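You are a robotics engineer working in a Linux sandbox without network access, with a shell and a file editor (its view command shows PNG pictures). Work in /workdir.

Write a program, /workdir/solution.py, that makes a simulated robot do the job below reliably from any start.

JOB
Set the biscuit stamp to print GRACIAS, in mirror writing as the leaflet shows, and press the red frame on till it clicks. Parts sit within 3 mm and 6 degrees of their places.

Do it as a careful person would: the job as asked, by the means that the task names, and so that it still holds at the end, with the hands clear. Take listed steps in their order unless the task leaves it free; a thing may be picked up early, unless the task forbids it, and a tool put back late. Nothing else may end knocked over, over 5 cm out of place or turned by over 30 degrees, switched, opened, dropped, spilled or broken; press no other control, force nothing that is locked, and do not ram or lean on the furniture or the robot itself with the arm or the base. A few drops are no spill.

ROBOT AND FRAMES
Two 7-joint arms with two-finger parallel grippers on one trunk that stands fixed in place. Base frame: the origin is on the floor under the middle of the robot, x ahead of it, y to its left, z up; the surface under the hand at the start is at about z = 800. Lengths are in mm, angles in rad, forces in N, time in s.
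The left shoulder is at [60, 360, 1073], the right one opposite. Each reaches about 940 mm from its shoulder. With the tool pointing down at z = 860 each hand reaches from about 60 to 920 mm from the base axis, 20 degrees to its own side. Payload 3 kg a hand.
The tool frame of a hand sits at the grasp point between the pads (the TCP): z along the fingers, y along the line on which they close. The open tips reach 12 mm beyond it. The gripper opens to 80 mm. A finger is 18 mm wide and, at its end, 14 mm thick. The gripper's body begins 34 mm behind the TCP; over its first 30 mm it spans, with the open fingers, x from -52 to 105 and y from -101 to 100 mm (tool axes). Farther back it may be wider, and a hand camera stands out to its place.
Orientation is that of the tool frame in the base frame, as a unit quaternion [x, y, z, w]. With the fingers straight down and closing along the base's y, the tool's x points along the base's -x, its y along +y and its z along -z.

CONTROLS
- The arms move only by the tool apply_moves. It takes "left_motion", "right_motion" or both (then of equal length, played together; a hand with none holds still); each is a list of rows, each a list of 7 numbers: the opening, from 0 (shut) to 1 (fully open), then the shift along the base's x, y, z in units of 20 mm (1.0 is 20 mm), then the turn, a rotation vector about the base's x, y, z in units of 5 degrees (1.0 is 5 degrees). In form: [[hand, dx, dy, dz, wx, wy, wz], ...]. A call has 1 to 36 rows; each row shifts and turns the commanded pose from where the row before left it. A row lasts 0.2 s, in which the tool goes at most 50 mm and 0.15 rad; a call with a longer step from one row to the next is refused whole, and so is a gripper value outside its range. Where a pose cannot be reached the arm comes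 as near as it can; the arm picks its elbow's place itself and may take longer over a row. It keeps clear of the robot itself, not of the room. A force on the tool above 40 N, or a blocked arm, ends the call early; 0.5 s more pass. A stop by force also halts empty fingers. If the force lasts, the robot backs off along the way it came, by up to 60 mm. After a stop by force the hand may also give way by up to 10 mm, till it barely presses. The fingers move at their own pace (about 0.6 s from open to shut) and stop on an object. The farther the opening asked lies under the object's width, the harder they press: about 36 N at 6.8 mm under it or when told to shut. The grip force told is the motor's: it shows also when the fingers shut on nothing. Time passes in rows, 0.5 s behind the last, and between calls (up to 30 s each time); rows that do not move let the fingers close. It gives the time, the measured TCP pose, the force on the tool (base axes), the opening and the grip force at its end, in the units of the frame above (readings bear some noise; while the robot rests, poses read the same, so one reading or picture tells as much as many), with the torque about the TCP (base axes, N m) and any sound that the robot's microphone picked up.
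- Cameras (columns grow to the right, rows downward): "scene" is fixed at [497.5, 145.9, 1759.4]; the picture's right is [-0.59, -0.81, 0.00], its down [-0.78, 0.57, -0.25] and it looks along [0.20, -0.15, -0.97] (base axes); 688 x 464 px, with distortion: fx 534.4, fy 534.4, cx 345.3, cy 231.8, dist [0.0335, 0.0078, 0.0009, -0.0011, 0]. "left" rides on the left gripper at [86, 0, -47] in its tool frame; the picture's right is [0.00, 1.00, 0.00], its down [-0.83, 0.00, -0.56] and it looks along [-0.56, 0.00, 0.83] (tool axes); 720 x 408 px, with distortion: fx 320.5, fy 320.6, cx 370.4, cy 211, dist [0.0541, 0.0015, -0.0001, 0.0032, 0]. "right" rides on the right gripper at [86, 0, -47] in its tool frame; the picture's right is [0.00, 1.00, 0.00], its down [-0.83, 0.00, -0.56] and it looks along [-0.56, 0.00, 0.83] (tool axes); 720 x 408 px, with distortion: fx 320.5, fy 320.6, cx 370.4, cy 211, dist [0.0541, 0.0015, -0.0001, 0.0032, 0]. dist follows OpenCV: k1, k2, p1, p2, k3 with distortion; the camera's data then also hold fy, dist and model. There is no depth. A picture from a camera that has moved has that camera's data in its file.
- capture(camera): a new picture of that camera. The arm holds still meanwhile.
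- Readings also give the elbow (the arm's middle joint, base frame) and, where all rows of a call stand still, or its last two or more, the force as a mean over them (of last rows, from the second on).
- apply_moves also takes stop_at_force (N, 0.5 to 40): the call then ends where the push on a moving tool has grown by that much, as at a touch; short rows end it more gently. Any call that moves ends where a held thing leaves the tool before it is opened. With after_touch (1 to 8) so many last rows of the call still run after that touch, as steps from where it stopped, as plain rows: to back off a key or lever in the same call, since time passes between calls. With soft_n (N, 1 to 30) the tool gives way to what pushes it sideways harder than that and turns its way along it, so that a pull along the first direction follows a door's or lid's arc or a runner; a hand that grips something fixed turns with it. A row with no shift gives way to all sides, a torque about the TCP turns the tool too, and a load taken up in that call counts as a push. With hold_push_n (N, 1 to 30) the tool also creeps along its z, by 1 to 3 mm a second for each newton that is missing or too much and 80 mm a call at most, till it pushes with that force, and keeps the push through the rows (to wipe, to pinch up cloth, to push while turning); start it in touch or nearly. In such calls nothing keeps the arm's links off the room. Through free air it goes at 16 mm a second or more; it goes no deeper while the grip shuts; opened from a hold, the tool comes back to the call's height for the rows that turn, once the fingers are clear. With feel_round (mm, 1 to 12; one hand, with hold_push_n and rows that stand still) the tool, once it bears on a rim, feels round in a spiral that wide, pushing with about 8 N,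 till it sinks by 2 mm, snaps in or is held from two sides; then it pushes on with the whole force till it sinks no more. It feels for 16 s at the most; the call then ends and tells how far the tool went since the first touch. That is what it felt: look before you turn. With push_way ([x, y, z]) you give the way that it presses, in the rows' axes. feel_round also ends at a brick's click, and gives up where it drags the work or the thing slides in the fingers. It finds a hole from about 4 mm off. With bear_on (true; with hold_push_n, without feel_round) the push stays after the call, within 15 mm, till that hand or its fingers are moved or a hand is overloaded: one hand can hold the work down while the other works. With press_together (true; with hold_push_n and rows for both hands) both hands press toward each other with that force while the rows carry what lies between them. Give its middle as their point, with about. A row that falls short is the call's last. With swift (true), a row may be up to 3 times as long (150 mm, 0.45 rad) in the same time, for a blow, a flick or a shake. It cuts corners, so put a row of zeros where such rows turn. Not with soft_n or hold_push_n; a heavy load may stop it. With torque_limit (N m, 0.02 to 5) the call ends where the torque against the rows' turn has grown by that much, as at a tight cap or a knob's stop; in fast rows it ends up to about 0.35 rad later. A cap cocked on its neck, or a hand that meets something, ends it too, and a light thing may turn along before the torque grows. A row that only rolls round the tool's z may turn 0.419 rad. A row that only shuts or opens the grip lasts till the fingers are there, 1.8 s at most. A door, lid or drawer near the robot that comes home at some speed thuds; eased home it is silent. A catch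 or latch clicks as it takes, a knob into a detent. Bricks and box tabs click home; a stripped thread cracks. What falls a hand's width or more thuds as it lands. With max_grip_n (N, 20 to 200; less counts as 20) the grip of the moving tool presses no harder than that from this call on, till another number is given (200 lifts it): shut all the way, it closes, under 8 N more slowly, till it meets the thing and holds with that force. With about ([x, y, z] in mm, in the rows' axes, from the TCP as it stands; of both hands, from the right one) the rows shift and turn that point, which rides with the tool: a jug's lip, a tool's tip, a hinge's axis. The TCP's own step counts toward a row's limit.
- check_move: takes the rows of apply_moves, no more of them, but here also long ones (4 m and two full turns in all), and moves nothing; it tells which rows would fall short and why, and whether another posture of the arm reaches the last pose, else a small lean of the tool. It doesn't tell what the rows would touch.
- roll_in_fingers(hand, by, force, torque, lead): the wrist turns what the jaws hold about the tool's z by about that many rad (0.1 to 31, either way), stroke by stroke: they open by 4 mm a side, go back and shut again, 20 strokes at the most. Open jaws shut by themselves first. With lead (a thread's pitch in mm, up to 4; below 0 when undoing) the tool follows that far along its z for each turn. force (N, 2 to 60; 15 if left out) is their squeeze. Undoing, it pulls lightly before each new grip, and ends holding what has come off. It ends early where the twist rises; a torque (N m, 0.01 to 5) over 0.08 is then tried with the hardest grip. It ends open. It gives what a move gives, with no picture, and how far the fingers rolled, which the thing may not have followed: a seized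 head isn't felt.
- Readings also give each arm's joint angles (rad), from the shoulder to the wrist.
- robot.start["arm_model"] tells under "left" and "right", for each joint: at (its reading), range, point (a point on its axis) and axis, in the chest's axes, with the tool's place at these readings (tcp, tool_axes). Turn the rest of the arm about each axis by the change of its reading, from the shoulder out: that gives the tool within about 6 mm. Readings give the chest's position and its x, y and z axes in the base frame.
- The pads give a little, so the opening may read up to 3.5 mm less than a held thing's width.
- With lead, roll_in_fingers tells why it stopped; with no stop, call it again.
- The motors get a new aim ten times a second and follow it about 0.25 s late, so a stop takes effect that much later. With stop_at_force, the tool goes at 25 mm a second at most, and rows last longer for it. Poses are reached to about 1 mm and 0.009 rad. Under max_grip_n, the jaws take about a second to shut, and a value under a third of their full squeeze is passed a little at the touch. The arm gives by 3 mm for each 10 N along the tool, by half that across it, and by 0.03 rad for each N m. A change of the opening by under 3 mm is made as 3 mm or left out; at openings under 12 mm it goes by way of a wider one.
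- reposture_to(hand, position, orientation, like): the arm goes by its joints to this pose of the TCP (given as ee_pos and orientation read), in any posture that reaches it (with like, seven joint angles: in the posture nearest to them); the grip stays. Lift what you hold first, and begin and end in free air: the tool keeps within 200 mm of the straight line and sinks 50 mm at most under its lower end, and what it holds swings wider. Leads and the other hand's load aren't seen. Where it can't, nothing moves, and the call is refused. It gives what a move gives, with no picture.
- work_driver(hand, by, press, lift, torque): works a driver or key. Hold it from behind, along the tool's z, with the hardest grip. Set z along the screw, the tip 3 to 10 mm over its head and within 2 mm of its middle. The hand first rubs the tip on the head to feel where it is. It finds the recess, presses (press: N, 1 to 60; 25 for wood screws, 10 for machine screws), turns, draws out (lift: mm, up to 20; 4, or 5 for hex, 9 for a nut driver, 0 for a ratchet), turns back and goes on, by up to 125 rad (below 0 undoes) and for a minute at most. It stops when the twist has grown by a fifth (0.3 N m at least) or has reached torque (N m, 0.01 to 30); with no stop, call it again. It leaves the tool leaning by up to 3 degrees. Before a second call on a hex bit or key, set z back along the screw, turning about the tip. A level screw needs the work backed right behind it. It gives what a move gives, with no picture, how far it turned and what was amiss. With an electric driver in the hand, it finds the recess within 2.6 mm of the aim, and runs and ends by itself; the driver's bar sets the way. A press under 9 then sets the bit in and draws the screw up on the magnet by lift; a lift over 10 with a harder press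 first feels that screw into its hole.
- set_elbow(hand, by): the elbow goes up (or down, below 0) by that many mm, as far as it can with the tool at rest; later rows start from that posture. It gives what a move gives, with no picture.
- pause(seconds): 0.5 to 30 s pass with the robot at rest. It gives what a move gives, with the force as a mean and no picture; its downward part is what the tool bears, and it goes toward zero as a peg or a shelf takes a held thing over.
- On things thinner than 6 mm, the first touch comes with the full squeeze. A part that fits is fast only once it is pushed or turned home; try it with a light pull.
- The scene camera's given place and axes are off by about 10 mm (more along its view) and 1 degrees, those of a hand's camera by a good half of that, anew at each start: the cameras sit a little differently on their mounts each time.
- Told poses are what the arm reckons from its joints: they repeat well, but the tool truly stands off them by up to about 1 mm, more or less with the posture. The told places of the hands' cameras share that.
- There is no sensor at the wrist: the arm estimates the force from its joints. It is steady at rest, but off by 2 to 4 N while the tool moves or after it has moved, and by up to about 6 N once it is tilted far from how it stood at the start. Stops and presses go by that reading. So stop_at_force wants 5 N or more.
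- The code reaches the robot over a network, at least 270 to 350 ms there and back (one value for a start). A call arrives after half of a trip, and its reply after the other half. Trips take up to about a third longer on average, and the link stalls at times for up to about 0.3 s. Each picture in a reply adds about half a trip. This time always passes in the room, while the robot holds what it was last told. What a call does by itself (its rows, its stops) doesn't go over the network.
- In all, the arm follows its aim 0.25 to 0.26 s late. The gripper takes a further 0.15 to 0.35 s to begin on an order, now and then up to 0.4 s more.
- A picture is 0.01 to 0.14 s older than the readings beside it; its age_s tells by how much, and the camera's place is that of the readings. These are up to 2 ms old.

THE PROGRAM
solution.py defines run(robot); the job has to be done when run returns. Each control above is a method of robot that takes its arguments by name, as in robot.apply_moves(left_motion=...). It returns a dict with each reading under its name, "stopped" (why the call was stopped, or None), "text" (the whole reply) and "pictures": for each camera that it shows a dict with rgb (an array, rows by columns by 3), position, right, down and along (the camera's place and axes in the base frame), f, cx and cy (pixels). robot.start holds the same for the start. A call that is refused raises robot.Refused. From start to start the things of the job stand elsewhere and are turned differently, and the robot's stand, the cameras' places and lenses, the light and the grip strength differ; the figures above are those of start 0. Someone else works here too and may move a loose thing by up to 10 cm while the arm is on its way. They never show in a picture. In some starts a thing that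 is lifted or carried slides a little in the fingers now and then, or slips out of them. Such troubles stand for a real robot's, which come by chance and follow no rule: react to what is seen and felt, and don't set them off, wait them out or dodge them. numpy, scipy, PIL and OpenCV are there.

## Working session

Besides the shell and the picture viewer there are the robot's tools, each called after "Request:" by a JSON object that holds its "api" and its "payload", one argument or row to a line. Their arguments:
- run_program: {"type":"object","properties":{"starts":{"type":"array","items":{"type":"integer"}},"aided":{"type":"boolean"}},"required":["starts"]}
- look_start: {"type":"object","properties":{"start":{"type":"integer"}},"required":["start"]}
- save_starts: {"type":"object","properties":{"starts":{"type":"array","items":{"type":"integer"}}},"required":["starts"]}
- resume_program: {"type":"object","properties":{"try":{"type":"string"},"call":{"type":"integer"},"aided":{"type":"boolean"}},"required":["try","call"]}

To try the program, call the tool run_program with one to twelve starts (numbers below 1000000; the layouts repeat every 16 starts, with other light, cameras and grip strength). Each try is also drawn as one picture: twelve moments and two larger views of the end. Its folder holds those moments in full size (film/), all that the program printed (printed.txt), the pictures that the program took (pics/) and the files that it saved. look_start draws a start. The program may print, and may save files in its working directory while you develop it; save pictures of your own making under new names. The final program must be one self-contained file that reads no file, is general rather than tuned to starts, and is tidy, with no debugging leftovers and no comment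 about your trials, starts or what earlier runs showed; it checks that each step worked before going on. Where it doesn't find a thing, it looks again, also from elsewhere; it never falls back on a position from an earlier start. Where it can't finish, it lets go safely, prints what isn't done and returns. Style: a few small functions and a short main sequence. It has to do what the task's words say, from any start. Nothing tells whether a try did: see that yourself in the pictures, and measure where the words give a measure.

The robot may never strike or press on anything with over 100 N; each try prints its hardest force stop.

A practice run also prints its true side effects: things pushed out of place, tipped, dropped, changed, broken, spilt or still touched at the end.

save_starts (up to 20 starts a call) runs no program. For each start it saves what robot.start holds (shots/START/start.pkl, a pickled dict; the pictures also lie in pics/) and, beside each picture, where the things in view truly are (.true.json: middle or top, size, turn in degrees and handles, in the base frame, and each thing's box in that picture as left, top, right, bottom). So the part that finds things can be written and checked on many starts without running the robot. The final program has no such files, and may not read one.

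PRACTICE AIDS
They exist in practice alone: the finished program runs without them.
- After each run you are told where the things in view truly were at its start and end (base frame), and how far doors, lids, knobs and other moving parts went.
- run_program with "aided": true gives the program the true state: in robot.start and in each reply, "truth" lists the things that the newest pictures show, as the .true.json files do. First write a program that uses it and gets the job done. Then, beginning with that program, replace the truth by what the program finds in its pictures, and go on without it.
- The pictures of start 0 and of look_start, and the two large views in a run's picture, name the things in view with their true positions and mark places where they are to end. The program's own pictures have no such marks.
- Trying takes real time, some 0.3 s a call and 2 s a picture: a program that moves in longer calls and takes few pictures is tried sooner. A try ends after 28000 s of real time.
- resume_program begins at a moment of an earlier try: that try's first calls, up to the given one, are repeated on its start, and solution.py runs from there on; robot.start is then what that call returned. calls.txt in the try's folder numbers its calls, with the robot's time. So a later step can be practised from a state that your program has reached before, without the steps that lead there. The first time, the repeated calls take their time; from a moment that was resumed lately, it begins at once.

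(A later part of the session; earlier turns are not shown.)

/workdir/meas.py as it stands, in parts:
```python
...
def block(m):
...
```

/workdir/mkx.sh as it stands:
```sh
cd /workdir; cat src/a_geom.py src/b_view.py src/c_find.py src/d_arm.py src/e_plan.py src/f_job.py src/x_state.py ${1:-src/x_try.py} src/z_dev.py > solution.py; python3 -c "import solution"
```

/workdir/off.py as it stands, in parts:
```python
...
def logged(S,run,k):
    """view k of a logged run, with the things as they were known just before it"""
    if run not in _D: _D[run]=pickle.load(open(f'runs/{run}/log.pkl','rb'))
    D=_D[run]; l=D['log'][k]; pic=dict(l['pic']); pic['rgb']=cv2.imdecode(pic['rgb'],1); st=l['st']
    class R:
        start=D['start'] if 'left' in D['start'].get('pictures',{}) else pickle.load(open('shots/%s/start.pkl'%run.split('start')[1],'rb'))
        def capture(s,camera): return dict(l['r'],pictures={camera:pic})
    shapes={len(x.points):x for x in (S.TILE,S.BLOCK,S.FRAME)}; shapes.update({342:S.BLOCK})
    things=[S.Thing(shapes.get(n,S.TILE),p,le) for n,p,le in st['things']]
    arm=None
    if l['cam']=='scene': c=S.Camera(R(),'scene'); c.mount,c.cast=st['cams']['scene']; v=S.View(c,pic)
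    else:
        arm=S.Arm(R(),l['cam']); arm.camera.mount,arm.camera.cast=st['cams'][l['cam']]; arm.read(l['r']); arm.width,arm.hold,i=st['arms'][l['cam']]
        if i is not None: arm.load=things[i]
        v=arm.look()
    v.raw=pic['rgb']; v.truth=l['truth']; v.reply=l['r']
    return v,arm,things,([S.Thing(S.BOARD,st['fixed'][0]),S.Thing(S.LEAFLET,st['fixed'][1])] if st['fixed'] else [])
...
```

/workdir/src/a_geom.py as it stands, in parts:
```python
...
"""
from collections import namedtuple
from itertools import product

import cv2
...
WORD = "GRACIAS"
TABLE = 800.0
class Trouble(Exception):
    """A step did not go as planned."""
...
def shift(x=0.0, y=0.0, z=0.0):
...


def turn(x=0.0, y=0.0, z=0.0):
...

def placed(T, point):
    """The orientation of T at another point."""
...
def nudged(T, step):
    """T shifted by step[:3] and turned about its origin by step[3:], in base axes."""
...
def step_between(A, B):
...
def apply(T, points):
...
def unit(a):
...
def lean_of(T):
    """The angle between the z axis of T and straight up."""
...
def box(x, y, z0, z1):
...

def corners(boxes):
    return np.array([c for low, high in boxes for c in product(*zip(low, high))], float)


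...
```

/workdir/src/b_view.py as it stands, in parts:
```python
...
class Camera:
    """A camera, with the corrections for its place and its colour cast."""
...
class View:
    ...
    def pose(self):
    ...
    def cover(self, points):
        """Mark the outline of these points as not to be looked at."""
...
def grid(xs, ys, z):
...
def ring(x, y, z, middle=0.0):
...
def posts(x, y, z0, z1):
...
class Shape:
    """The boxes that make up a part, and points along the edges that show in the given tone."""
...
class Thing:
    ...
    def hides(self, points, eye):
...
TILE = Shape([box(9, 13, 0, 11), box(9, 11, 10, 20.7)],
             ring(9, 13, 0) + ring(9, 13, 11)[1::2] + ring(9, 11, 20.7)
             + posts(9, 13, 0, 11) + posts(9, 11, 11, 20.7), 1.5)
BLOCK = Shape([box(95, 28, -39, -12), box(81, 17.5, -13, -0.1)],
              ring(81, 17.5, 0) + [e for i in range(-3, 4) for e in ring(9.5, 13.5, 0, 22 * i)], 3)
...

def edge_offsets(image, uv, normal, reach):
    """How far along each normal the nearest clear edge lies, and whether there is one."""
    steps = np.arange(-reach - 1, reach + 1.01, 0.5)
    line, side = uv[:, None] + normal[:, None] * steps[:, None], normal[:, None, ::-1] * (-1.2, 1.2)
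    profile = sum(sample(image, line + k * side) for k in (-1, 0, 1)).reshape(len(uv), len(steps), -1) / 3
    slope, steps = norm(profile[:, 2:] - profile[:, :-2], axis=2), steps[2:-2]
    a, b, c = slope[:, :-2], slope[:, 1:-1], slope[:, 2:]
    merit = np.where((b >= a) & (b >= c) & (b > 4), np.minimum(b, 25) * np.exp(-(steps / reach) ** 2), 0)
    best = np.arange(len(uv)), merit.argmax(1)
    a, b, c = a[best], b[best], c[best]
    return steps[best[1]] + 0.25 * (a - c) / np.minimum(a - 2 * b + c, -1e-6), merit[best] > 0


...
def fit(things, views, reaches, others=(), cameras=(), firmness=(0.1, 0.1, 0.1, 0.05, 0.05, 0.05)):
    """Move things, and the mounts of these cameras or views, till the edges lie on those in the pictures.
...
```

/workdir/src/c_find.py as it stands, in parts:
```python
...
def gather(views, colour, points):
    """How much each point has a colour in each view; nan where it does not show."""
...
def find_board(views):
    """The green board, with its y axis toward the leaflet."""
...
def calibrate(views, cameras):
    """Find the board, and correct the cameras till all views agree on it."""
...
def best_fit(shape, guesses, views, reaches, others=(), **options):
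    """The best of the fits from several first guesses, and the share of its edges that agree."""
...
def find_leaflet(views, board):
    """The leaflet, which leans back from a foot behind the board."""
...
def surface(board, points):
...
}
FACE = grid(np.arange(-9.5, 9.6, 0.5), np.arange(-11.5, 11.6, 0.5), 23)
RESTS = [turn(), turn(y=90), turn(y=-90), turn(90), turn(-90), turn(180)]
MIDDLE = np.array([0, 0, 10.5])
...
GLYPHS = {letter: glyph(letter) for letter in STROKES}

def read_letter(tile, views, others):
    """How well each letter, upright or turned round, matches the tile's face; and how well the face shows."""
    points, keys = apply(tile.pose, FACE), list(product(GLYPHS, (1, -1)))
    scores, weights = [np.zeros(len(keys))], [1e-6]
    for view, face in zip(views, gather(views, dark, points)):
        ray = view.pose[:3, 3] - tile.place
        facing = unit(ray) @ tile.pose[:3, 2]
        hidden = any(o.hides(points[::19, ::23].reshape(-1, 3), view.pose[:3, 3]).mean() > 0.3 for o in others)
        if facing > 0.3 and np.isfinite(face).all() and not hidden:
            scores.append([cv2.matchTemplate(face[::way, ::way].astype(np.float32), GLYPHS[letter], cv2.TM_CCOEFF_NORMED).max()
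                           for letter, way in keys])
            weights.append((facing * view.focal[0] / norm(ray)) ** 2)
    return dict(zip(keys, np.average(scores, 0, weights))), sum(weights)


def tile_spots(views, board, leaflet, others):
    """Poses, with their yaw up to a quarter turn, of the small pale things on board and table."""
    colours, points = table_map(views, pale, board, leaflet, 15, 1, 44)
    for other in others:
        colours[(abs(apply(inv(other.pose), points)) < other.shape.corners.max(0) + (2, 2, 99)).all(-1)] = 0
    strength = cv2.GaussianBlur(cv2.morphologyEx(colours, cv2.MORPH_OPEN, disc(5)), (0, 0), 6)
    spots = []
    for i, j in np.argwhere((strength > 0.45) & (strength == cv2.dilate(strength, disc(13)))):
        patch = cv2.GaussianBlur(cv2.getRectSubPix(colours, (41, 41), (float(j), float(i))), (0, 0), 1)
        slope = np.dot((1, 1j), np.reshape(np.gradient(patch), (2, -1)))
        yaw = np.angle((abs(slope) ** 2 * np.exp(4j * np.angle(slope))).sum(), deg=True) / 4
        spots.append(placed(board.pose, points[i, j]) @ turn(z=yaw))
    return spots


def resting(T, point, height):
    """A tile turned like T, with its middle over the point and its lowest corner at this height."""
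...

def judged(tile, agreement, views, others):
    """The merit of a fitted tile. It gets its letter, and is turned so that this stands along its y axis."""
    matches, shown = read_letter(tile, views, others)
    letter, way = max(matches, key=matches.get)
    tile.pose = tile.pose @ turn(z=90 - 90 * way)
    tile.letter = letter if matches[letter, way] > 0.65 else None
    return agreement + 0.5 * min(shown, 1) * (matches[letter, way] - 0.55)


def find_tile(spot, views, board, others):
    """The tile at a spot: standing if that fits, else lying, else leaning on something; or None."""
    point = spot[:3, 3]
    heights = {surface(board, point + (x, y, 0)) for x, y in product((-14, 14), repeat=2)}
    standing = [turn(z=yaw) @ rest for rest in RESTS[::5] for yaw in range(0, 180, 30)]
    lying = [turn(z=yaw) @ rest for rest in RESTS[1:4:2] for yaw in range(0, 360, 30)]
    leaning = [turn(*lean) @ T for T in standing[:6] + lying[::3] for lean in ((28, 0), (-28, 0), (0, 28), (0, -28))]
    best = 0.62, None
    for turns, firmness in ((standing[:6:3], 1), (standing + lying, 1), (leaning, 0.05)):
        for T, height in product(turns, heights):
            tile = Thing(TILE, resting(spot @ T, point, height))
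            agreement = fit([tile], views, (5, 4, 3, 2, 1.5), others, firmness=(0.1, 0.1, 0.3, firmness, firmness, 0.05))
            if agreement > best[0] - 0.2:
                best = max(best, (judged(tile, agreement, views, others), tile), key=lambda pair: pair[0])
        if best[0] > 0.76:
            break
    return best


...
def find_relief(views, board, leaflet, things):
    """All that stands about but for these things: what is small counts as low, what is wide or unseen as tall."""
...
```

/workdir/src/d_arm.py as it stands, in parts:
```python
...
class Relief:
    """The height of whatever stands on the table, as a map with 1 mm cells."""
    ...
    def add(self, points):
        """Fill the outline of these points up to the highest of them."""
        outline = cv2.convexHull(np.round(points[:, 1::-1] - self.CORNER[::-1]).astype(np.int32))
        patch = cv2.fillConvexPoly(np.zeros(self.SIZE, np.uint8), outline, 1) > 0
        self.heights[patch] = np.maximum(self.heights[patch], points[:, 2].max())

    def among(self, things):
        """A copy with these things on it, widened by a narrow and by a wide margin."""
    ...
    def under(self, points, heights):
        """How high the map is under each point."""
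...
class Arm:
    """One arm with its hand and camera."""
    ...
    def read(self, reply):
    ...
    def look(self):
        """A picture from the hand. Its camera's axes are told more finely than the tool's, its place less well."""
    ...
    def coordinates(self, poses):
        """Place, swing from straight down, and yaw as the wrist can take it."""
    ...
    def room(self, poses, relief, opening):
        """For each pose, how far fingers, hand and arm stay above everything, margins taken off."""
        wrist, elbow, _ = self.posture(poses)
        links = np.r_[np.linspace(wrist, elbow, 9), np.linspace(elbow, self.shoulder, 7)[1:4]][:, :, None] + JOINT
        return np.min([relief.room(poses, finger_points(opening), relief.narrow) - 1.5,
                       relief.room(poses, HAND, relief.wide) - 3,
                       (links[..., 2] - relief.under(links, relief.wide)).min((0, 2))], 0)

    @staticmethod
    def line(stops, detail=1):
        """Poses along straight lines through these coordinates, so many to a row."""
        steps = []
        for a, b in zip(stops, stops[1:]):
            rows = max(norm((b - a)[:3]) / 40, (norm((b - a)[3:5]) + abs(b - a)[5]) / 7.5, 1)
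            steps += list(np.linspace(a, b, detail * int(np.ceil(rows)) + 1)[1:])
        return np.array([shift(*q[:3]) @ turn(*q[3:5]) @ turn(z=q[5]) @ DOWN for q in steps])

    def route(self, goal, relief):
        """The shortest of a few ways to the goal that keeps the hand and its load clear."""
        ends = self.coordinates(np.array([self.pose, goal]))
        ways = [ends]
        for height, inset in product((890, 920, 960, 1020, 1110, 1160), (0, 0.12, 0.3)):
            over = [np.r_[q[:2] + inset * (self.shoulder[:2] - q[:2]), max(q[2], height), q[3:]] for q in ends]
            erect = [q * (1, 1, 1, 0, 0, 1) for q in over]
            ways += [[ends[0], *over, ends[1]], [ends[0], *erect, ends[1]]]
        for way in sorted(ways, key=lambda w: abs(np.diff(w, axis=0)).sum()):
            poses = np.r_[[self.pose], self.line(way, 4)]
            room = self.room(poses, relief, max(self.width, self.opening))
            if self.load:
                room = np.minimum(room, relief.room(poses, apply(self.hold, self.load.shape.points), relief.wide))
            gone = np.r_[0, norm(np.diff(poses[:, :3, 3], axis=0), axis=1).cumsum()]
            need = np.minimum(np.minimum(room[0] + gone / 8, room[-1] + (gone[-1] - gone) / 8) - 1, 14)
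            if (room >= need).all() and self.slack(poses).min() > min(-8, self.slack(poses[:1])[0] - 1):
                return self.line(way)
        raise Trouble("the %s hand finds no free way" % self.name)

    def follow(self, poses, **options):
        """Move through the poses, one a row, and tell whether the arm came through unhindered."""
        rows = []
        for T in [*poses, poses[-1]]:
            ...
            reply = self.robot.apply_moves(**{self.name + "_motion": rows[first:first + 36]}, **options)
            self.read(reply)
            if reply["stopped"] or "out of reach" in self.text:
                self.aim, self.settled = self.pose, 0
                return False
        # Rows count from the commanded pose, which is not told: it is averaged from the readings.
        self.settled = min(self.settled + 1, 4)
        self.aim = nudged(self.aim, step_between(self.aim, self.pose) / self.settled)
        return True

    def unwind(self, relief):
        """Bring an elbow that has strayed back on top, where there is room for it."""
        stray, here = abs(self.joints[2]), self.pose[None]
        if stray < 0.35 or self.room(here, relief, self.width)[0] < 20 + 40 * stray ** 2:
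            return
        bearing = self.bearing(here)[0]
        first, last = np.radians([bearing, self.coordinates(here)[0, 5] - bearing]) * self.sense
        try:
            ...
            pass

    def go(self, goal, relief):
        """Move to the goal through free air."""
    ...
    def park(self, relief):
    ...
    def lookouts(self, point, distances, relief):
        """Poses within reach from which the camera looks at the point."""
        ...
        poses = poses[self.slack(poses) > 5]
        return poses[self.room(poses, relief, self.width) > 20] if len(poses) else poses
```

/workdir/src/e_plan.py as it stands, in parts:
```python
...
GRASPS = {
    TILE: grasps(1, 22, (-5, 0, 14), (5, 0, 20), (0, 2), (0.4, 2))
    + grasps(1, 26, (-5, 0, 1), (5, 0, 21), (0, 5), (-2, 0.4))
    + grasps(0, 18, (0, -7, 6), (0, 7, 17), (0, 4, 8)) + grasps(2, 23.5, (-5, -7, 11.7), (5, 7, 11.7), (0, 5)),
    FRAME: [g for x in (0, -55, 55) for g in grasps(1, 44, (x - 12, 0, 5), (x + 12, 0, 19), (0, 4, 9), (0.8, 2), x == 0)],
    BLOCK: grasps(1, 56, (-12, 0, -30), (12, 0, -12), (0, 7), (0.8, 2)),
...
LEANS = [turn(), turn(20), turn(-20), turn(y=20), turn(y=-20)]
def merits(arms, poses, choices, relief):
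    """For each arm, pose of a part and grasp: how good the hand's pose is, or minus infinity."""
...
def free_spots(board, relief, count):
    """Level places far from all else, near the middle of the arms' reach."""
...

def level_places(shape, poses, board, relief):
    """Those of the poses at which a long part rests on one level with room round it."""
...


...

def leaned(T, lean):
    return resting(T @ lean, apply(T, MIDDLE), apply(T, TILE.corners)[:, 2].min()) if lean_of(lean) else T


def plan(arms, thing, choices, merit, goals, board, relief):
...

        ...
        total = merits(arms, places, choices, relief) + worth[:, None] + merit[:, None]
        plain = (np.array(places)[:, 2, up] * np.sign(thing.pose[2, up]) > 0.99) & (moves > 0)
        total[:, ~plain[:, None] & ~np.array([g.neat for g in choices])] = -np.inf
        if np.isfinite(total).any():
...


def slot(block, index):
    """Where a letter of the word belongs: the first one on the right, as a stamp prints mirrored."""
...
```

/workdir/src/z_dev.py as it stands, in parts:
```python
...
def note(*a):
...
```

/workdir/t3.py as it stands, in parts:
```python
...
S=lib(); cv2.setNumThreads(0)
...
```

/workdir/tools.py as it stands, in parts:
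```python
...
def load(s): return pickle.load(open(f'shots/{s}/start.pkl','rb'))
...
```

```bash
cd /workdir && cat t8.py; echo ------; cat t7.py; echo ------; cat t3.py; echo -----; cat t5.py; echo ----; cat fake.py; cat runs/015_start1/notes.txt | cut -c1-150 | head -70
```

```text
from off import *
import off, copy, itertools
from multiprocessing import Pool
S=lib('a_geom b_view c_find d_arm e_plan'); cv2.setNumThreads(0)
ring,posts=S.ring,S.posts
def tile(b,top=21,fl=11):
    return S.Shape(S.TILE.boxes, ring(9-b,13-b,b)+ring(9,13-b,fl-b)[1::2]+ring(9-b,11-b,top-b)+posts(9-b,13-b/2,b,fl-b)+posts(9-b,11-b/2,fl,top-b),1.5)
M={'old':S.TILE,'b2':tile(.2),'b35':tile(.35),'b35h':tile(.35,20.7)}
cases=[]
for run in ('015_start0','015_start1','013_start0','013_start1'):
    for l in open(f'runs/{run}/notes.txt'):
        if 'MATE' in l and (run<'015' or 1):
            k=int(l.split()[0].split('/')[1]); z=float(l.split('[')[1].split()[2]); cases.append((run,k,z))
def one(c):
    v,arm,things,fx=logged(S,*c[:2]); v2,arm2,_,_=logged(S,c[0],c[1]+1)
    tr=[t for t in v.truth if t['name']=='stamp block']
    floor=850.7-(9 if c[2]<4 else 0)
    out='%s %2d %4.1f'%(c[0][2::7],c[1],c[2]); inner=copy.copy(v); inner.told=arm.eye; zs=[]
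    for name,sh in M.items():
        G=[S.shift(x,0,z)@S.turn(y=p)@arm.hold for x,z,p in itertools.product((-2,0,2),(-2,0,2),(0,))]
        t,q=S.best_fit(sh,G,[inner],(8,6,4,3,2,2),firmness=(.1,.1,.1,6,.2,6))
        z=(arm2.pose@t.pose)[2,3]-floor; zs.append(z)
        out+=' | %.2f z%5.1f p%5.1f'%(q,z,S.step_between(arm.hold,t.pose)[4])
    return out,zs
R=Pool(2).map(one,[c for i,c in enumerate(cases) if c[0]>'015' or i%3==0])
for r in R: print(r[0])
print(np.mean([r[1] for r in R],0),np.std([r[1] for r in R],0))
------
from off import *
S=lib('a_geom b_view c_find d_arm e_plan')
ims=[]
for n in (0,14):
    V,C,T,A,b,lf,bl,fr,tl=restore(S,n)
    y=[t for t in T if t['name']=='stamp block'][0]['yaw']
    P=bl.pose if abs((np.degrees(np.arctan2(bl.pose[1,0],bl.pose[0,0]))-y+180)%360-180)<90 else bl.pose@S.turn(z=180)
    # unwrap faces in the true frame: top, -y side, +y side
    rows=[]
    for name,G,nrm in (('top',S.grid(np.arange(-100,100,.25),np.arange(32,-32,-.25),-12),(0,0,1)),
                   ('-y',S.grid(np.arange(-100,100,.25),np.arange(-8,-43,-.25),-28)[...,[0,2,1]],(0,-1,0)),
                   ('+y',S.grid(np.arange(-100,100,.25),np.arange(-8,-43,-.25),28)[...,[0,2,1]],(0,1,0))):
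        W=S.apply(P,G); best=max(V[1:],key=lambda v:(S.unit(v.pose[:3,3]-P[:3,3])@(P[:3,:3]@nrm))/np.linalg.norm(v.pose[:3,3]-P[:3,3])*v.shows(v.project(W)).mean()**4)
        rows.append(S.sample(best.image,best.project(W)).transpose(1,0,2))
    ims.append(np.concatenate(rows))
top=np.concatenate(ims,1)
V,C,T,A,b,lf,bl,fr,tl=restore(S,0)
G=S.apply(lf.pose,S.grid(np.arange(-210,210,420/1600),np.arange(163,-163,-420/1600),0))
D=pickle.load(open('runs/003_start0/log.pkl','rb'))
best=max(V,key=lambda v:v.shows(v.project(G[::20,::20])).mean()**3*(S.unit(v.pose[:3,3]-lf.place)@lf.pose[:3,2])*v.focal[0]/np.linalg.norm(v.pose[:3,3]-lf.place))
L=S.sample(best.image,best.project(G)).transpose(1,0,2)
cv2.imwrite('v/a.png',np.concatenate([top,L])[...,::-1].clip(0,255))
------
from off import *
from multiprocessing import Pool
S=lib(); cv2.setNumThreads(0)
def yaw(T): return np.degrees(np.arctan2(T[1,0],T[0,0]))
def one(n):
    V,C,T,A=survey(S,n); t0=time.time()
    b=S.calibrate(V,C); lf=S.find_leaflet(V,b); bl,q=S.find_block(V,b,lf,[]); fr,qf=S.find_frame(V,b,lf,[bl])
    tt=[t for t in T if 'tile' in t['name']]; tr={t['name']:t for t in T}
    res=[S.find_tile(P,V,b,[bl,fr,lf,b]) for P in S.tile_spots(V,b,lf,[bl,fr])]; tiles=[t for q,t in res if t]
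    def err():
        E=[]
        for th in tiles:
            c=S.apply(th.pose,(0,0,11.7)); E.append(min((c-t['centre'] for t in tt),key=np.linalg.norm))
        return 'mean%s sd%s'%(np.mean(E,0).round(1),np.std(E,0).round(1))
    e0=err(); m0=[c.mount for c in C]
    things=[b,bl,fr,*tiles]
    qq=S.fit(things,V,(5,4,3,3,2,2,1.5),things+[lf],cameras=C+V)
    res2=[S.find_tile(P,V,b,things+[lf]) for P in S.tile_spots(V,b,lf,things[1:])]; tiles+=[t for q,t in res2 if t]
    pickle.dump(([(c.mount,c.cast) for c in C]+[v.mount for v in V],b.pose,lf.pose,bl.pose,fr.pose,[(t.pose,t.letter) for t in tiles]),open('things/%d.pkl'%n,'wb'))
    return '%d %.0fs bl%.2f fr%.2f min%.2f %s | %s -> %s q%.2f dm %s bz %.1f'%(n,time.time()-t0,q,qf,min(q for q,t in res if t),''.join(sorted(t.letter or '?' for t in tiles)),e0,err(),qq,[np.abs(S.step_between(a,c.mount)[:3]).max().round(1).item() for a,c in zip(m0,C)],b.place[2])
for r in Pool(2).map(one,list(SURV),1): print(r)
-----
from off import *
from multiprocessing import Pool
import sys
S=lib('a_geom b_view c_find d_arm e_plan'); cv2.setNumThreads(0)
def one(n):
    V,C,T,A,b,lf,bl,fr,tiles=restore(S,n); t0=time.time(); arms=list(A.values())
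    R=S.find_relief(V,b,lf,[bl,fr]+tiles); out=[]
    if bl.pose[:3,1]@b.pose[:3,1]<0: bl.pose=bl.pose@S.turn(z=180)
    if n==10: bl.pose=b.pose@S.shift(30,0,39)
    for i,l in enumerate(S.WORD+'f'):
        if l=='f': th=fr; goals=[bl.pose@S.shift(z=-12)@S.turn(z=a) for a in(0,180)]
        else:
            c=[t for t in tiles if t.letter==l and not hasattr(t,'done')] or [t for t in tiles if t.letter is None]
            th=c[0]; th.letter=l; th.done=1; goals=[S.slot(bl,i)@S.turn(z=a) for a in((0,180) if l in 'IS' else (0,))]
        s=l+':'
        for k in range(5):
            rel=R.among([t for t in [bl,fr]+tiles if t is not th])
            try: arm,g,goal,fin=S.plan(arms,th,*S.offers(arms,th,rel),goals,b,rel)
            except S.Trouble as e: s+='FAIL'+str(e)[12:15]; th.pose=goals[0]; break
            s+='%s%d%s(%.0f>%.0f)'%(arm.name[0],g.width,('' if g.neat else '~')+('c%.1f'%g.cost if g.cost else ''),180-S.lean_of(th.pose@g.pose),180-S.lean_of(goal@g.pose))
            if not fin and l!='f':
                k=np.abs(goal[2,:3]).argmax(); up=goal[:3,k]*np.sign(goal[2,k]); ax=np.cross(up,(0,0,1))
                mid=S.apply(goal,S.MIDDLE); goal=S.resting(S.turn(*np.degrees(ax*1.02))@goal,mid,S.surface(b,mid))
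            th.pose=goal
            if fin: break
        out.append(s)
    return '%d %.0fs '%(n,time.time()-t0)+' '.join(out)
for r in Pool(2).map(one,[int(a) for a in sys.argv[1:]] or list(SURV),1): print(r)
----
# kinematic stand-in for dry runs
import numpy as np, pickle
from scipy.spatial.transform import Rotation as Rot
class Fake:
    class Refused(Exception): pass
    def __init__(s,n):
        s.start=pickle.load(open(f'shots/{n}/start.pkl','rb')); s.r={k:v for k,v in s.start.items() if k not in('pictures','arm_model')}; s.t=0
    def apply_moves(s,**k):
        for h in('left','right'):
            if h+'_motion' in k:
                p=np.array(s.r[h+'_ee_pos'],float); R=Rot.from_quat(s.r[h+'_orientation'])
                for r in k[h+'_motion']:
                    assert np.linalg.norm(r[1:4])*20<=50 and np.radians(np.linalg.norm(r[4:])*5)<=.15,r
                    p+=np.array(r[1:4])*20; R=Rot.from_rotvec(np.radians(np.array(r[4:])*5))*R; s.t+=.2
                s.t+=.8; s.r=dict(s.r); s.r[h+'_ee_pos']=list(p); s.r[h+'_orientation']=list(R.as_quat()); s.r['clock']=round(s.t,1); s.r['text']=''
        return s.r
    def capture(s,camera):
        pic=dict(s.start['pictures'][camera])
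        if camera!='scene':
            D=Rot.from_quat(s.r[camera+'_orientation'])*Rot.from_quat(s.start[camera+'_orientation']).inv()
            pic['position']=s.r[camera+'_ee_pos']+D.apply(np.subtract(pic['position'],s.start[camera+'_ee_pos']))
            for k in('right','down','along'): pic[k]=D.apply(pic[k])
        return dict(pictures={camera:pic})
27/10 71s survey 0.91 0.80 0.85 ?UCEARGAPSI ()
27/10 71s plan G left (22 34 0.00 True) 10.44 10.03 True
30/11 105s track G 0.78 [0.0 -0.2 -0.2 -0.1 0.0 -0.4]
32/11 109s at True [-0.1 -0.2 0.3 0.0 -0.1 0.2]
33/11 111s width 21.10 22
36/12 119s track G 0.73 [-0.0 0.4 -0.3 -0.4 -0.5 0.1]
36/12 119s track 342 0.90 [-0.2 0.4 0.5 0.0 0.0 0.1]
37/12 121s near [0.3 -0.1 -0.2 -0.2 -0.3 -0.2]
38/13 121s track G 0.74 [-0.0 0.1 -0.1 -0.1 -0.1 -0.0]
38/13 121s track 342 0.85 [0.2 0.2 -0.2 -0.0 -0.0 -0.0]
39/13 122s near [-0.1 -0.1 -0.3 -0.3 -0.0 0.2]
40/13 124s near [-0.3 -0.1 0.2 -0.3 0.1 0.2]
41/13 126s   ! apply_moves stopped in row 5 (left hand): the force on the tool changed by as much ()
41/13 126s MATE 0 False [-0.0 0.2 9.0 -0.3 0.1 0.2]
43/14 127s near [-0.1 0.3 0.4 0.2 -0.0 0.1]
44/15 127s track G 0.72 [0.0 -0.0 0.0 0.0 0.1 -0.0]
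44/15 127s track 342 0.88 [-0.1 0.1 0.3 0.0 -0.0 -0.0]
45/15 129s near [-0.3 -0.5 -0.4 0.3 0.1 -0.3]
46/15 130s near [0.1 -0.5 -0.2 -0.3 0.1 -0.3]
47/15 132s   ! apply_moves stopped in row 3 (left hand): the force on the tool changed by as much ()
47/15 132s MATE 1 False [-0.3 0.0 9.0 -0.1 0.1 -0.3]
49/16 134s near [-0.1 -0.3 0.4 -0.3 0.2 0.2]
50/17 134s track G 0.72 [-0.0 0.0 -0.0 -0.0 -0.0 0.0]
50/17 134s track 342 0.86 [-0.0 -0.2 0.1 0.0 -0.0 0.0]
51/17 135s near [-0.1 0.1 -0.7 0.2 -0.5 -0.3]
52/17 137s near [0.0 -0.2 -0.4 0.2 0.0 0.2]
53/17 138s   ! apply_moves stopped in row 5 (left hand): the force on the tool changed by as much ()
53/17 138s MATE 2 False [0.5 0.3 8.2 0.3 0.0 0.1]
55/18 140s near [-0.8 -0.7 0.3 -0.3 -0.0 -0.3]
56/19 140s track G 0.74 [0.0 0.0 -0.0 -0.0 -0.0 0.0]
56/19 140s track 342 0.86 [0.0 -0.1 -0.0 -0.0 -0.0 -0.0]
57/19 142s near [0.3 0.5 0.4 0.2 -0.1 0.1]
58/19 143s near [-0.0 -0.8 0.2 0.2 -0.1 0.1]
59/19 145s   ! apply_moves stopped in row 5 (left hand): the force on the tool changed by as much ()
59/19 145s MATE 3 False [0.2 -0.4 9.3 0.1 -0.0 0.1]
61/20 147s near [0.5 0.3 -0.0 0.2 -0.1 0.1]
62/21 147s track G 0.74 [-0.0 -0.0 0.0 0.1 0.1 -0.0]
62/21 147s track 342 0.90 [0.1 0.1 -0.1 0.0 -0.0 0.0]
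63/21 149s near [-0.3 -0.3 -0.1 -0.2 0.1 -0.3]
64/21 150s near [-0.3 -0.3 0.3 -0.2 0.1 -0.3]
65/21 151s   ! apply_moves stopped in row 3 (left hand): the force on the tool changed by as much ()
65/21 151s MATE 4 False [-0.3 -0.3 9.3 -0.2 0.1 -0.3]
67/22 153s near [-0.2 -0.3 -0.6 -0.1 0.1 0.2]
68/23 153s track G 0.73 [0.0 0.0 -0.0 -0.0 -0.1 -0.0]
68/23 153s track 342 0.84 [-0.0 0.3 -0.2 -0.0 -0.0 -0.0]
69/23 155s near [0.1 0.7 0.8 0.3 -0.1 0.1]
70/23 156s near [-0.1 -0.2 0.2 -0.2 0.0 -0.4]
71/23 158s   ! apply_moves stopped in row 5 (left hand): the force on the tool changed by as much ()
71/23 158s MATE 5 False [0.3 0.4 9.0 -0.2 0.0 -0.4]
72/24 158s TROUBLE it does not go in
100/35 233s survey 0.94 0.80 0.87 UCEARAPSIG ()
100/35 233s plan G left (22 34 0.00 True) 25.88 10.06 True
103/36 260s track G 0.72 [0.0 0.0 0.2 -0.0 0.0 0.0]
103/36 260s track 342 0.92 [0.0 0.5 0.3 -0.0 0.0 0.0]
104/36 262s near [0.2 0.1 0.0 0.1 -0.0 -0.2]
105/37 262s track G 0.75 [-0.0 -0.0 0.0 -0.1 0.0 0.0]
105/37 262s track 342 0.86 [-0.1 0.0 -0.1 0.0 -0.0 0.0]
106/37 264s near [0.3 -0.7 0.8 -0.0 0.1 0.3]
107/37 265s near [-0.6 0.5 0.4 -0.0 0.1 0.3]
108/37 266s   ! apply_moves stopped in row 4 (left hand): the force on the tool changed by as much ()
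108/37 266s MATE 0 False [-0.6 0.6 8.6 -0.0 0.1 0.3]
110/38 268s near [0.3 -0.0 -0.3 -0.0 0.0 -0.3]
111/39 268s track G 0.75 [-0.0 0.0 0.2 2.3 0.2 0.1]
111/39 268s track 342 0.86 [-0.0 -0.2 0.1 0.0 -0.0 0.0]
112/39 270s near [-0.4 -0.0 0.6 -0.2 0.2 -0.1]
113/39 271s near [-0.5 -0.1 0.1 -0.2 0.2 -0.1]
114/39 273s   ! apply_moves stopped in row 6 (left hand): the force on the tool changed by as much ()
114/39 273s MATE 1 False [-0.5 0.6 8.5 -0.2 0.2 -0.1]
116/40 275s near [0.5 -0.4 -0.8 0.3 -0.4 0.4]
117/41 275s track G 0.74 [-0.0 0.1 -0.3 -2.0 -0.0 -0.0]
```

```bash
cd /workdir && cp -r src src_v1 && python3 - <<'EOF'
import re
p='src/a_geom.py'; s=open(p).read()
s=s.replace('''def corners(boxes):''','''def walls(x, y, inner_x, inner_y, z0, z1):
    """The four boxes round an opening."""
    return [((-x, -y, z0), (x, -inner_y, z1)), ((-x, inner_y, z0), (x, y, z1)),
            ((-x, -y, z0), (-inner_x, y, z1)), ((inner_x, -y, z0), (x, y, z1))]


def corners(boxes):''')
s=s.replace("from collections import namedtuple\n","from collections import namedtuple\nfrom copy import copy\n")
open(p,'w').write(s)
p='src/b_view.py'; s=open(p).read()
a=s.index('BLOCK = Shape'); b=s.index('\n\ndef edge_offsets')
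s=s[:a]+'''BLOCK = Shape([box(95, 28, -39, -12)] + walls(81, 17.5, 75.5, 13.5, -13, 0)
              + [((22 * i + 9.5, -17, -13), (22 * i + 12.5, 17, 0)) for i in range(-3, 3)],
              ring(81, 17.5, 0) + ring(81, 17.5, -12) + posts(81, 17.5, -12, 0)
              + [edge for i, z in product(range(-3, 4), (0, -9)) for edge in ring(9.5, 13.5, z, 22 * i)], 2)
TRAY = Shape([box(95, 28, -39, -12), box(81, 17.5, -13, -0.1)], ring(81, 17.5, 0), 3, lambda v: 150 * v.blue)
FRAME = Shape(walls(85.5, 22.3, 77, 12.5, 16, 19.5) + walls(85.5, 22.3, 82.5, 19.5, 0, 17),
              ring(85.5, 22.3, 0) + ring(85.5, 22.3, 19.5) + posts(85.5, 22.3, 0, 19.5)
              + ring(77, 12.5, 19.5) + ring(77, 12.5, 16), 3)
'''+s[b:]
open(p,'w').write(s)
p='src/d_arm.py'; s=open(p).read()
s=s.replace('''        patch = cv2.fillConvexPoly(np.zeros(self.SIZE, np.uint8), outline, 1) > 0
        self.heights[patch] = np.maximum(self.heights[patch], points[:, 2].max())
''','''        patch = cv2.fillConvexPoly(np.zeros(self.SIZE, np.float32), outline, points[:, 2].max())
        np.maximum(self.heights, patch, out=self.heights)
''')
open(p,'w').write(s)
p='off.py'; s=open(p).read()
s=s.replace("shapes.update({342:S.BLOCK})","shapes.update({342:S.BLOCK,430:S.FRAME,'block':S.BLOCK,'frame':S.FRAME})")
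open(p,'w').write(s)
EOF
export OMP_NUM_THREADS=1 OPENBLAS_NUM_THREADS=1; time python3 t3.py; grep -n "left the" -A1 runs/015_start0/notes.txt | cut -c1-200; python3 - <<'EOF'
import pickle
D=pickle.load(open('/workdir/runs/015_start0/log.pkl','rb'))
print(open('/workdir/runs/015_start0/calls.txt').read()[:200])
for l in D['log']:
    if l['r'] and l['r']['left_width']<10 or l['r'] and l['r']['right_width']<10: print(l['n'], l['r']['text'][:300]); break
EOF
grep -n "PRESS\|snap" runs/017*/notes.txt | cut -c1-400
```

```text
0 10s bl0.80 fr0.67 min0.94 AACEGIPRSU | mean[ 0.1 -0.6  0.4] sd[0.2 0.4 0.1] -> mean[ 0.2 -0.4  0.1] sd[0.2 0.2 0.3] q0.86 dm [0.5, 0.7, 5.7] bz 812.1
3 13s bl0.76 fr0.62 min0.78 ?AACEGIPSU | mean[ 0.1 -0.7  0.1] sd[0.4 0.2 0.2] -> mean[ 0.1 -0.6 -0.7] sd[0.4 0.2 0.2] q0.79 dm [1.2, 0.5, 5.3] bz 811.3
1 27s bl0.79 fr0.64 min0.90 AACEGIPRSU | mean[-0.3 -0.  -0.6] sd[0.2 0.1 0.1] -> mean[-0.2  0.1 -0.7] sd[0.1 0.2 0.2] q0.81 dm [0.3, 0.6, 4.5] bz 811.4
4 17s bl0.70 fr0.66 min0.76 AACEGIPRSU | mean[-0.6  0.5 -0.3] sd[0.5 0.5 0.6] -> mean[-0.7  0.4  0.1] sd[0.4 0.4 0.6] q0.81 dm [1.1, 2.0, 5.6] bz 812.5
5 24s bl0.82 fr0.64 min0.86 ?AACEGPRSU | mean[-0.2  0.4 -0.2] sd[0.5 0.3 0.3] -> mean[-0.2  0.4 -0.4] sd[0.3 0.3 0.2] q0.84 dm [1.0, 0.5, 6.4] bz 812.1
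6 11s bl0.81 fr0.67 min0.81 ?AACEGIPRU | mean[-0.5 -0.2 -0.2] sd[0.4 0.3 0.2] -> mean[-0.3  0.1 -0.2] sd[0.1 0.4 0.1] q0.87 dm [0.8, 0.9, 7.0] bz 812.0
7 19s bl0.77 fr0.70 min0.82 ?ACEGIPRSU | mean[-0.  -0.4 -0.4] sd[0.3 0.2 0.2] -> mean[ 0.1 -0.5 -0.5] sd[0.2 0.4 0.1] q0.84 dm [0.3, 1.7, 6.6] bz 811.6
8 35s bl0.80 fr0.66 min0.85 ??ACEGPRSU | mean[-0.4  0.2 -0.5] sd[0.1 0.2 0.2] -> mean[-0.3  0.3 -0.6] sd[0.1 0.3 0.3] q0.84 dm [1.0, 0.8, 5.7] bz 811.7
10 19s bl0.74 fr0.68 min0.89 AACEGIPRSU | mean[0.2 0.1 0.1] sd[0.4 0.3 0.3] -> mean[ 0.2  0.1 -0.2] sd[0.1 0.2 0.2] q0.79 dm [0.8, 0.5, 4.7] bz 811.8
11 14s bl0.74 fr0.68 min0.81 ?AACEIPRSU | mean[-0.4  0.4 -0.3] sd[0.1 0.2 0.1] -> mean[-0.4  0.3 -0.1] sd[0.2 0.3 0.2] q0.80 dm [0.7, 0.9, 6.6] bz 812.0
12 11s bl0.77 fr0.74 min0.90 AACEGIPRSU | mean[-0.1 -0.1  0.1] sd[0.1 0.1 0.3] -> mean[ 0.1 -0.2  0.9] sd[0.3 0.2 0.3] q0.84 dm [1.1, 1.2, 3.8] bz 813.0
13 24s bl0.68 fr0.68 min0.76 ??ACEGIPRSU | mean[-0.5 -0.3 -0.4] sd[0.6 0.3 0.3] -> mean[-7.2 -9.8  0.1] sd[21.1 29.8  1.5] q0.81 dm [1.3, 1.4, 7.0] bz 812.1
14 9s bl0.63 fr0.75 min0.87 AACEGIPRSU | mean[-0.1  0.   0.3] sd[0.2 0.1 0.4] -> mean[-0.1  0.   0.8] sd[0.2 0.1 0.2] q0.80 dm [1.3, 1.2, 5.9] bz 812.8
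50:84/25 187s   ! apply_moves stopped in row 13 (right hand): the held thing left the tool; the comm (stopped in row 13 (right hand): the held thing left the tool; the commanded pose is now th)
51-86/26 191s TROUBLE it slipped out of the fingers
--
78:155/45 366s   ! apply_moves stopped in row 12 (right hand): the held thing left the tool; the comm (stopped in row 12 (right hand): the held thing left the tool; the commanded pose is now th)
79-158/46 370s TROUBLE it slipped out of the fingers
1 3.6 s apply_moves
2 7.3 s apply_moves
3 7.7 s capture
4 14.0 s apply_moves
5 14.4 s capture
6 19.1 s apply_moves
7 19.4 s capture
8 24.1 s apply_moves
9 24.5 s capture
10 28.2 s apply_moves
11 29.9 
86 clock: 191.0
left_ee_pos: [620.2, 479.9, 1129.8]
left_orientation: [0.707, 0.707, -0.002, 0.001]
left_force: [-1.1, 1.0, 1.4]
left_moment: [-0.13, -0.12, -0.26]
left_width: 33.8
left_grip_force: 0.0
left_joint angles: [-0.262, 0.04, 0.051, 1.864, 0.002, 1.239, -1.782]
left_elbow: [153.1, 380.8, 1385
114:heard: snap
real	2m4.324s
user	3m48.617s
sys	0m2.588s
```

```bash
cd /workdir
python3 - <<'EOF'
p='src/c_find.py'; s=open(p).read()
a=s.index('def read_letter'); b=s.index('def tile_spots')
s=s[:a]+'''def read_letter(tile, views, others):
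    """Give a tile the letter on its face, and turn it so that this stands along its y axis.

    Returns how much the face speaks for the tile's pose: above zero for a clear letter, below for a blank.
    """
    keys = [(letter, way) for letter, way in product(GLYPHS, (1, -1)) if way == 1 or letter not in REVERSIBLE]
    points, scores, weights = apply(tile.pose, FACE), [np.zeros(len(keys))], [1e-6]
    for view, face in zip(views, gather(views, dark, points)):
        ray = view.pose[:3, 3] - tile.place
        facing = unit(ray) @ tile.pose[:3, 2]
        hidden = any(o.hides(points[::19, ::23].reshape(-1, 3), view.pose[:3, 3]).mean() > 0.3 for o in others)
        if facing > 0.3 and np.isfinite(face).all() and not hidden:
            scores.append([cv2.matchTemplate(np.float32(face[::way, ::way]), GLYPHS[letter], cv2.TM_CCOEFF_NORMED).max()
                           for letter, way in keys])
            weights.append((facing * view.focal[0] / norm(ray)) ** 2)
    matches = np.average(scores, 0, weights)
    if matches.max() > 0.65:
        tile.letter, way = keys[matches.argmax()]
        tile.pose = tile.pose @ turn(z=90 - 90 * way)
    return 0.5 * min(sum(weights), 1) * (matches.max() - 0.55)


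'''+s[b:]
a=s.index('def judged'); b=s.index('def find_tile')
s=s[:a]+s[b:]
s=s.replace("(judged(tile, agreement, views, others), tile)","(agreement + read_letter(tile, views, others), tile)")
s=s.replace('''FACE = grid(''','''REVERSIBLE = ("I", "S")
FACE = grid(''')
open(p,'w').write(s)

p='src/d_arm.py'; s=open(p).read()
s=s.replace('''    @staticmethod
    def line(''','''    def clearance(self, poses, relief):
        """The same for the hand as it is now, with what it holds."""
        room = self.room(poses, relief, max(self.width, self.opening))
        if self.load:
            room = np.minimum(room, relief.room(poses, apply(self.hold, self.load.shape.points), relief.wide))
        return room

    @staticmethod
    def line(''')
s=s.replace('''            room = self.room(poses, relief, max(self.width, self.opening))
            if self.load:
                room = np.minimum(room, relief.room(poses, apply(self.hold, self.load.shape.points), relief.wide))
            gone''','''            room = self.clearance(poses, relief)
            gone''')
s=s.replace("self.room(here, relief, self.width)[0]","self.clearance(here, relief)[0]")
s=s.replace("poses[self.room(poses, relief, self.width) > 20]","poses[self.clearance(poses, relief) > 20]")
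s=s.replace('''            self.read(reply)
            if reply["stopped"] or "out of reach" in self.text:
                self.aim, self.settled = self.pose, 0
                return False
''','''            self.read(reply)
            if reply["stopped"] or "out of reach" in self.text:
                self.aim, self.settled = self.pose, 0
                self.check_load()
                return False
''')
s=s.replace('''        self.aim = nudged(self.aim, step_between(self.aim, self.pose) / self.settled)
        return True
''','''        self.aim = nudged(self.aim, step_between(self.aim, self.pose) / self.settled)
        self.check_load()
        return True

    def check_load(self):
        if self.load and ("left the tool" in self.text or self.width < 10):
            self.load = None
            raise Trouble("a part slipped out of the fingers")
''')
open(p,'w').write(s)

p='src/e_plan.py'; s=open(p).read()
a=s.index('def level_places'); b=s.index('def leaned')
s=s[:a]+'''def level_places(shape, poses, board, relief, margin):
    """Those of the poses at which a long part rests on one level with room round it."""
    low, high = shape.corners.min(0), shape.corners.max(0)
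    base, around = (grid(*(np.linspace(low[k] - m, high[k] + m, n) for k, n in ((0, 30), (1, 15))), low[2]) for m in (3, margin))
    poses = [placed(T, np.r_[T[:2, 3], surface(board, T[:3, 3]) - low[2]]) for T in poses]
    return [T for T in poses if relief.under(apply(T, base), relief.heights).min() > T[2, 3] + low[2] - 3
            and relief.under(apply(T, around), relief.narrow).max() < T[2, 3] + low[2] + 3]


def spare_places(shape, board, relief, rests=RESTS[:1]):
    """Free places to put a part down."""
    if shape is TILE:
        return [resting(turn(z=yaw) @ rest, spot, spot[2])
                for spot, rest, yaw in product(free_spots(board, relief, 3), rests, range(0, 360, 30))]
    return level_places(shape, [board.pose @ shift(x, y) @ turn(z=yaw) for x, y, yaw in product(
        range(-120, 121, 30), range(-240, 61, 30), range(0, 360, 30))], board, relief, 8)


def way_stations(arms, shape, goals, board, relief):
    """The goals, then the places from which one move leads there, then those two moves off; each with its worth."""
    worth = np.zeros(len(goals))
    yield goals, worth
    stops = spare_places(shape, board, relief, RESTS[:5])
    choices, leans = [g for g in GRASPS[shape] if g.neat and g.cost < 0.5], LEANS[:5 if shape is TILE else 1]
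    lifting = merits(arms, stops, choices, relief)
    for _ in range(3):
        values = (lifting + (merits(arms, goals, choices, relief) + worth[:, None]).max(1, keepdims=True)).max((0, 2))
        best = np.flatnonzero(np.isfinite(values))
        if not len(best):
            return
        goals = [leaned(stops[i], lean) for i in best for lean in leans]
        worth = np.array([values[i] - lean_of(lean) / 40 for i in best for lean in leans])
        yield goals, worth


'''+s[b:]
s=s.replace('''        plain = (np.array(places)[:, 2, up] * np.sign(thing.pose[2, up]) > 0.99) & (moves > 0)
        total[:, ~plain[:, None] & ~np.array([g.neat for g in choices])] = -np.inf''','''        plain = [T[2, up] * np.sign(thing.pose[2, up]) > 0.99 and apply(T, MIDDLE)[2] < TABLE + 30 for T in places]
        total[:, ~np.array(plain)[:, None] & ~np.array([g.neat for g in choices])] = -np.inf''')
a=s.index('def slot(')
s=s[:a]+'''def pockets(block, index):
    """The poses in which a letter of the word may sit. The first is on the right, as a stamp prints mirrored."""
    return [block.pose @ shift(22 * (3 - index), 0, -9) @ turn(z=yaw) for yaw in (0, 180)[:1 + (WORD[index] in REVERSIBLE)]]


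def seats(block):
    """The poses in which the frame may sit."""
    return [block.pose @ shift(z=-12) @ turn(z=yaw) for yaw in (0, 180)]


def sits_at(thing, poses, distance=3, angle=6):
    steps = np.array([step_between(T, thing.pose) for T in poses])
    return ((norm(steps[:, :3], axis=1) < distance) & (norm(steps[:, 3:], axis=1) < angle)).any()
'''
open(p,'w').write(s)
EOF
cat > src/f_job.py <<'EOF'


# ---------------------------------------------------------------- keeping track of things

RESTING = (0.1, 0.1, 2, 6, 6, 0.05)


def varied(poses, count):
    """A few of the poses whose orientations differ most."""
    flat = poses[:, :3, :3].reshape(-1, 9)
    chosen = [poses[:, 2, 0].argmax()]
    while len(chosen) < count:
        chosen.append(norm(flat[:, None] - flat[chosen], axis=2).min(1).argmax())
    return poses[chosen]


class Bench:
    """The arms, and what is known about the things in front of them."""

    def __init__(self, robot):
        self.arms, self.scene = [Arm(robot, name) for name in ("left", "right")], Camera(robot, "scene")
        self.ground, self.random = Relief(np.full(Relief.SIZE, TABLE + 240, np.float32)), np.random.default_rng(0)
        self.board = self.leaflet = self.block = self.frame = None
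        self.loose, self.letters, self.clicked = [], {}, False

    def things(self, without=None):
        """The parts that lie about or sit on the block."""
        for index, tile in self.letters.items():
            tile.pose = pockets(self.block, index)[0]
        return [t for t in self.loose + list(self.letters.values()) * (self.block in self.loose and without is not self.block)
                if t is not without]

    def scenery(self, without=None):
        return self.things(without) + [self.board, self.leaflet]

    def relief(self, without=None):
        return self.ground.among(self.things(without))

    def tour(self):
        """Pictures from above with the arms out of the way, and from both hands from several sides."""
        for arm in self.arms:
            arm.opening = 0 if arm.load else 80
            arm.park(self.relief())
        views = [self.scene.look()]
        board, relief = find_board(views), Relief()
        relief.add(apply(board.pose, corners([box(700, 400, 0, 110)])))
        for y in range(0, 200, 10):
            relief.add(apply(board.pose, corners([((-255, 140 + y, 0), (255, 400, min(1.38 * y + 10, 260)))])))
        relief = relief.among([])
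        for arm in self.arms:
            target = board.place + (0, 90 * arm.side, 0) + self.random.uniform(-20, 20, 3)
            poses = varied(arm.lookouts(target, (270, 330), relief), 5)
            for T in poses[arm.coordinates(poses)[:, 5].argsort()[::int(arm.side)]]:
                arm.go(T, relief)
                views.append(arm.look())
                if arm.load:
                    views[-1].cover(apply(arm.load.pose, 1.2 * arm.load.shape.corners))
            arm.park(relief)
        return views

    def survey(self):
        """Find everything anew."""
        views, cameras = self.tour(), [self.scene] + [arm.camera for arm in self.arms]
        held = [arm.load for arm in self.arms]
        self.board = calibrate(views, cameras)
        self.leaflet, self.loose, self.letters = find_leaflet(views, self.board), [], {}
        for name, find in (("block", find_block), ("frame", find_frame)):
            if getattr(self, name) is None or getattr(self, name) not in held:
                part, agreement = find(views, self.board, self.leaflet, self.scenery())
                note('survey', name, agreement, step_between(np.eye(4), inv(self.board.pose) @ part.pose))
                if agreement < 0.42:
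                    raise Trouble("the %s is not to be seen" % name)
                setattr(self, name, part)
                self.loose.append(part)
        if self.block in self.loose:
            self.read_word(views)
        for _ in range(2):
            for spot in tile_spots(views, self.board, self.leaflet, self.things()):
                merit, tile = find_tile(spot, views, self.board, self.scenery())
                self.loose += [tile] * (tile is not None)
                note('  spot', merit, tile and tile.letter, apply(inv(self.board.pose), spot[:3, 3]), tile and lean_of(tile.pose))
            fit(self.things() + [self.board], views, (5, 4, 3, 3, 2, 2, 1.5), self.scenery(), cameras + views)
        self.ground = find_relief(views, self.board, self.leaflet, self.things())
        note('SURVEY', ''.join(t.letter or '?' for t in self.tiles()), list(self.letters))

    def tiles(self):
        return [t for t in self.loose if t.shape is TILE]

    def read_word(self, views):
        """See what stands in the pockets. An empty block is taken so that the word will be upright below the leaflet."""
        if self.block.pose[:3, 1] @ (self.board.pose[:3, 1] if self.upward is None else self.upward) < 0:
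            self.block.pose = self.block.pose @ turn(z=180)
        self.letters = {}
        for index, letter in enumerate(WORD):
            tile = Thing(TILE, pockets(self.block, index)[0])
            fit([tile], views, (3, 2), self.scenery(), firmness=(3,) * 6)
            merit = read_letter(tile, views, [self.frame])
            note('  pocket', index, tile.letter, merit, step_between(pockets(self.block, index)[0], tile.pose))
            if tile.letter == letter and sits_at(tile, pockets(self.block, index)):
                self.letters[index] = tile
            elif tile.letter:
                self.loose.append(tile)

    def track(self, thing, view, least=0.5):
        """Bring the pose of a resting thing up to date from a close picture."""
        guesses = [shift(x, y) @ thing.pose for x, y in ((0, 0), (2, 2), (2, -2), (-2, 2), (-2, -2))]
        others = self.scenery(thing) + [arm.load for arm in self.arms if arm.load] + list(self.letters.values())
        found, agreement = best_fit(thing.shape, guesses, [view], (8, 6, 4, 3, 2, 2), others, firmness=RESTING)
        note('track', kind(thing), agreement, step_between(thing.pose, found.pose))
        if agreement < least:
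            raise Trouble("a part is not where it was")
        thing.pose = found.pose
        if thing.shape is TILE:
            read_letter(thing, [view], self.scenery(thing))
        if thing is self.block and self.letters:
            self.upward = thing.pose[:3, 1]
EOF
echo
```

```text
(no output)
```

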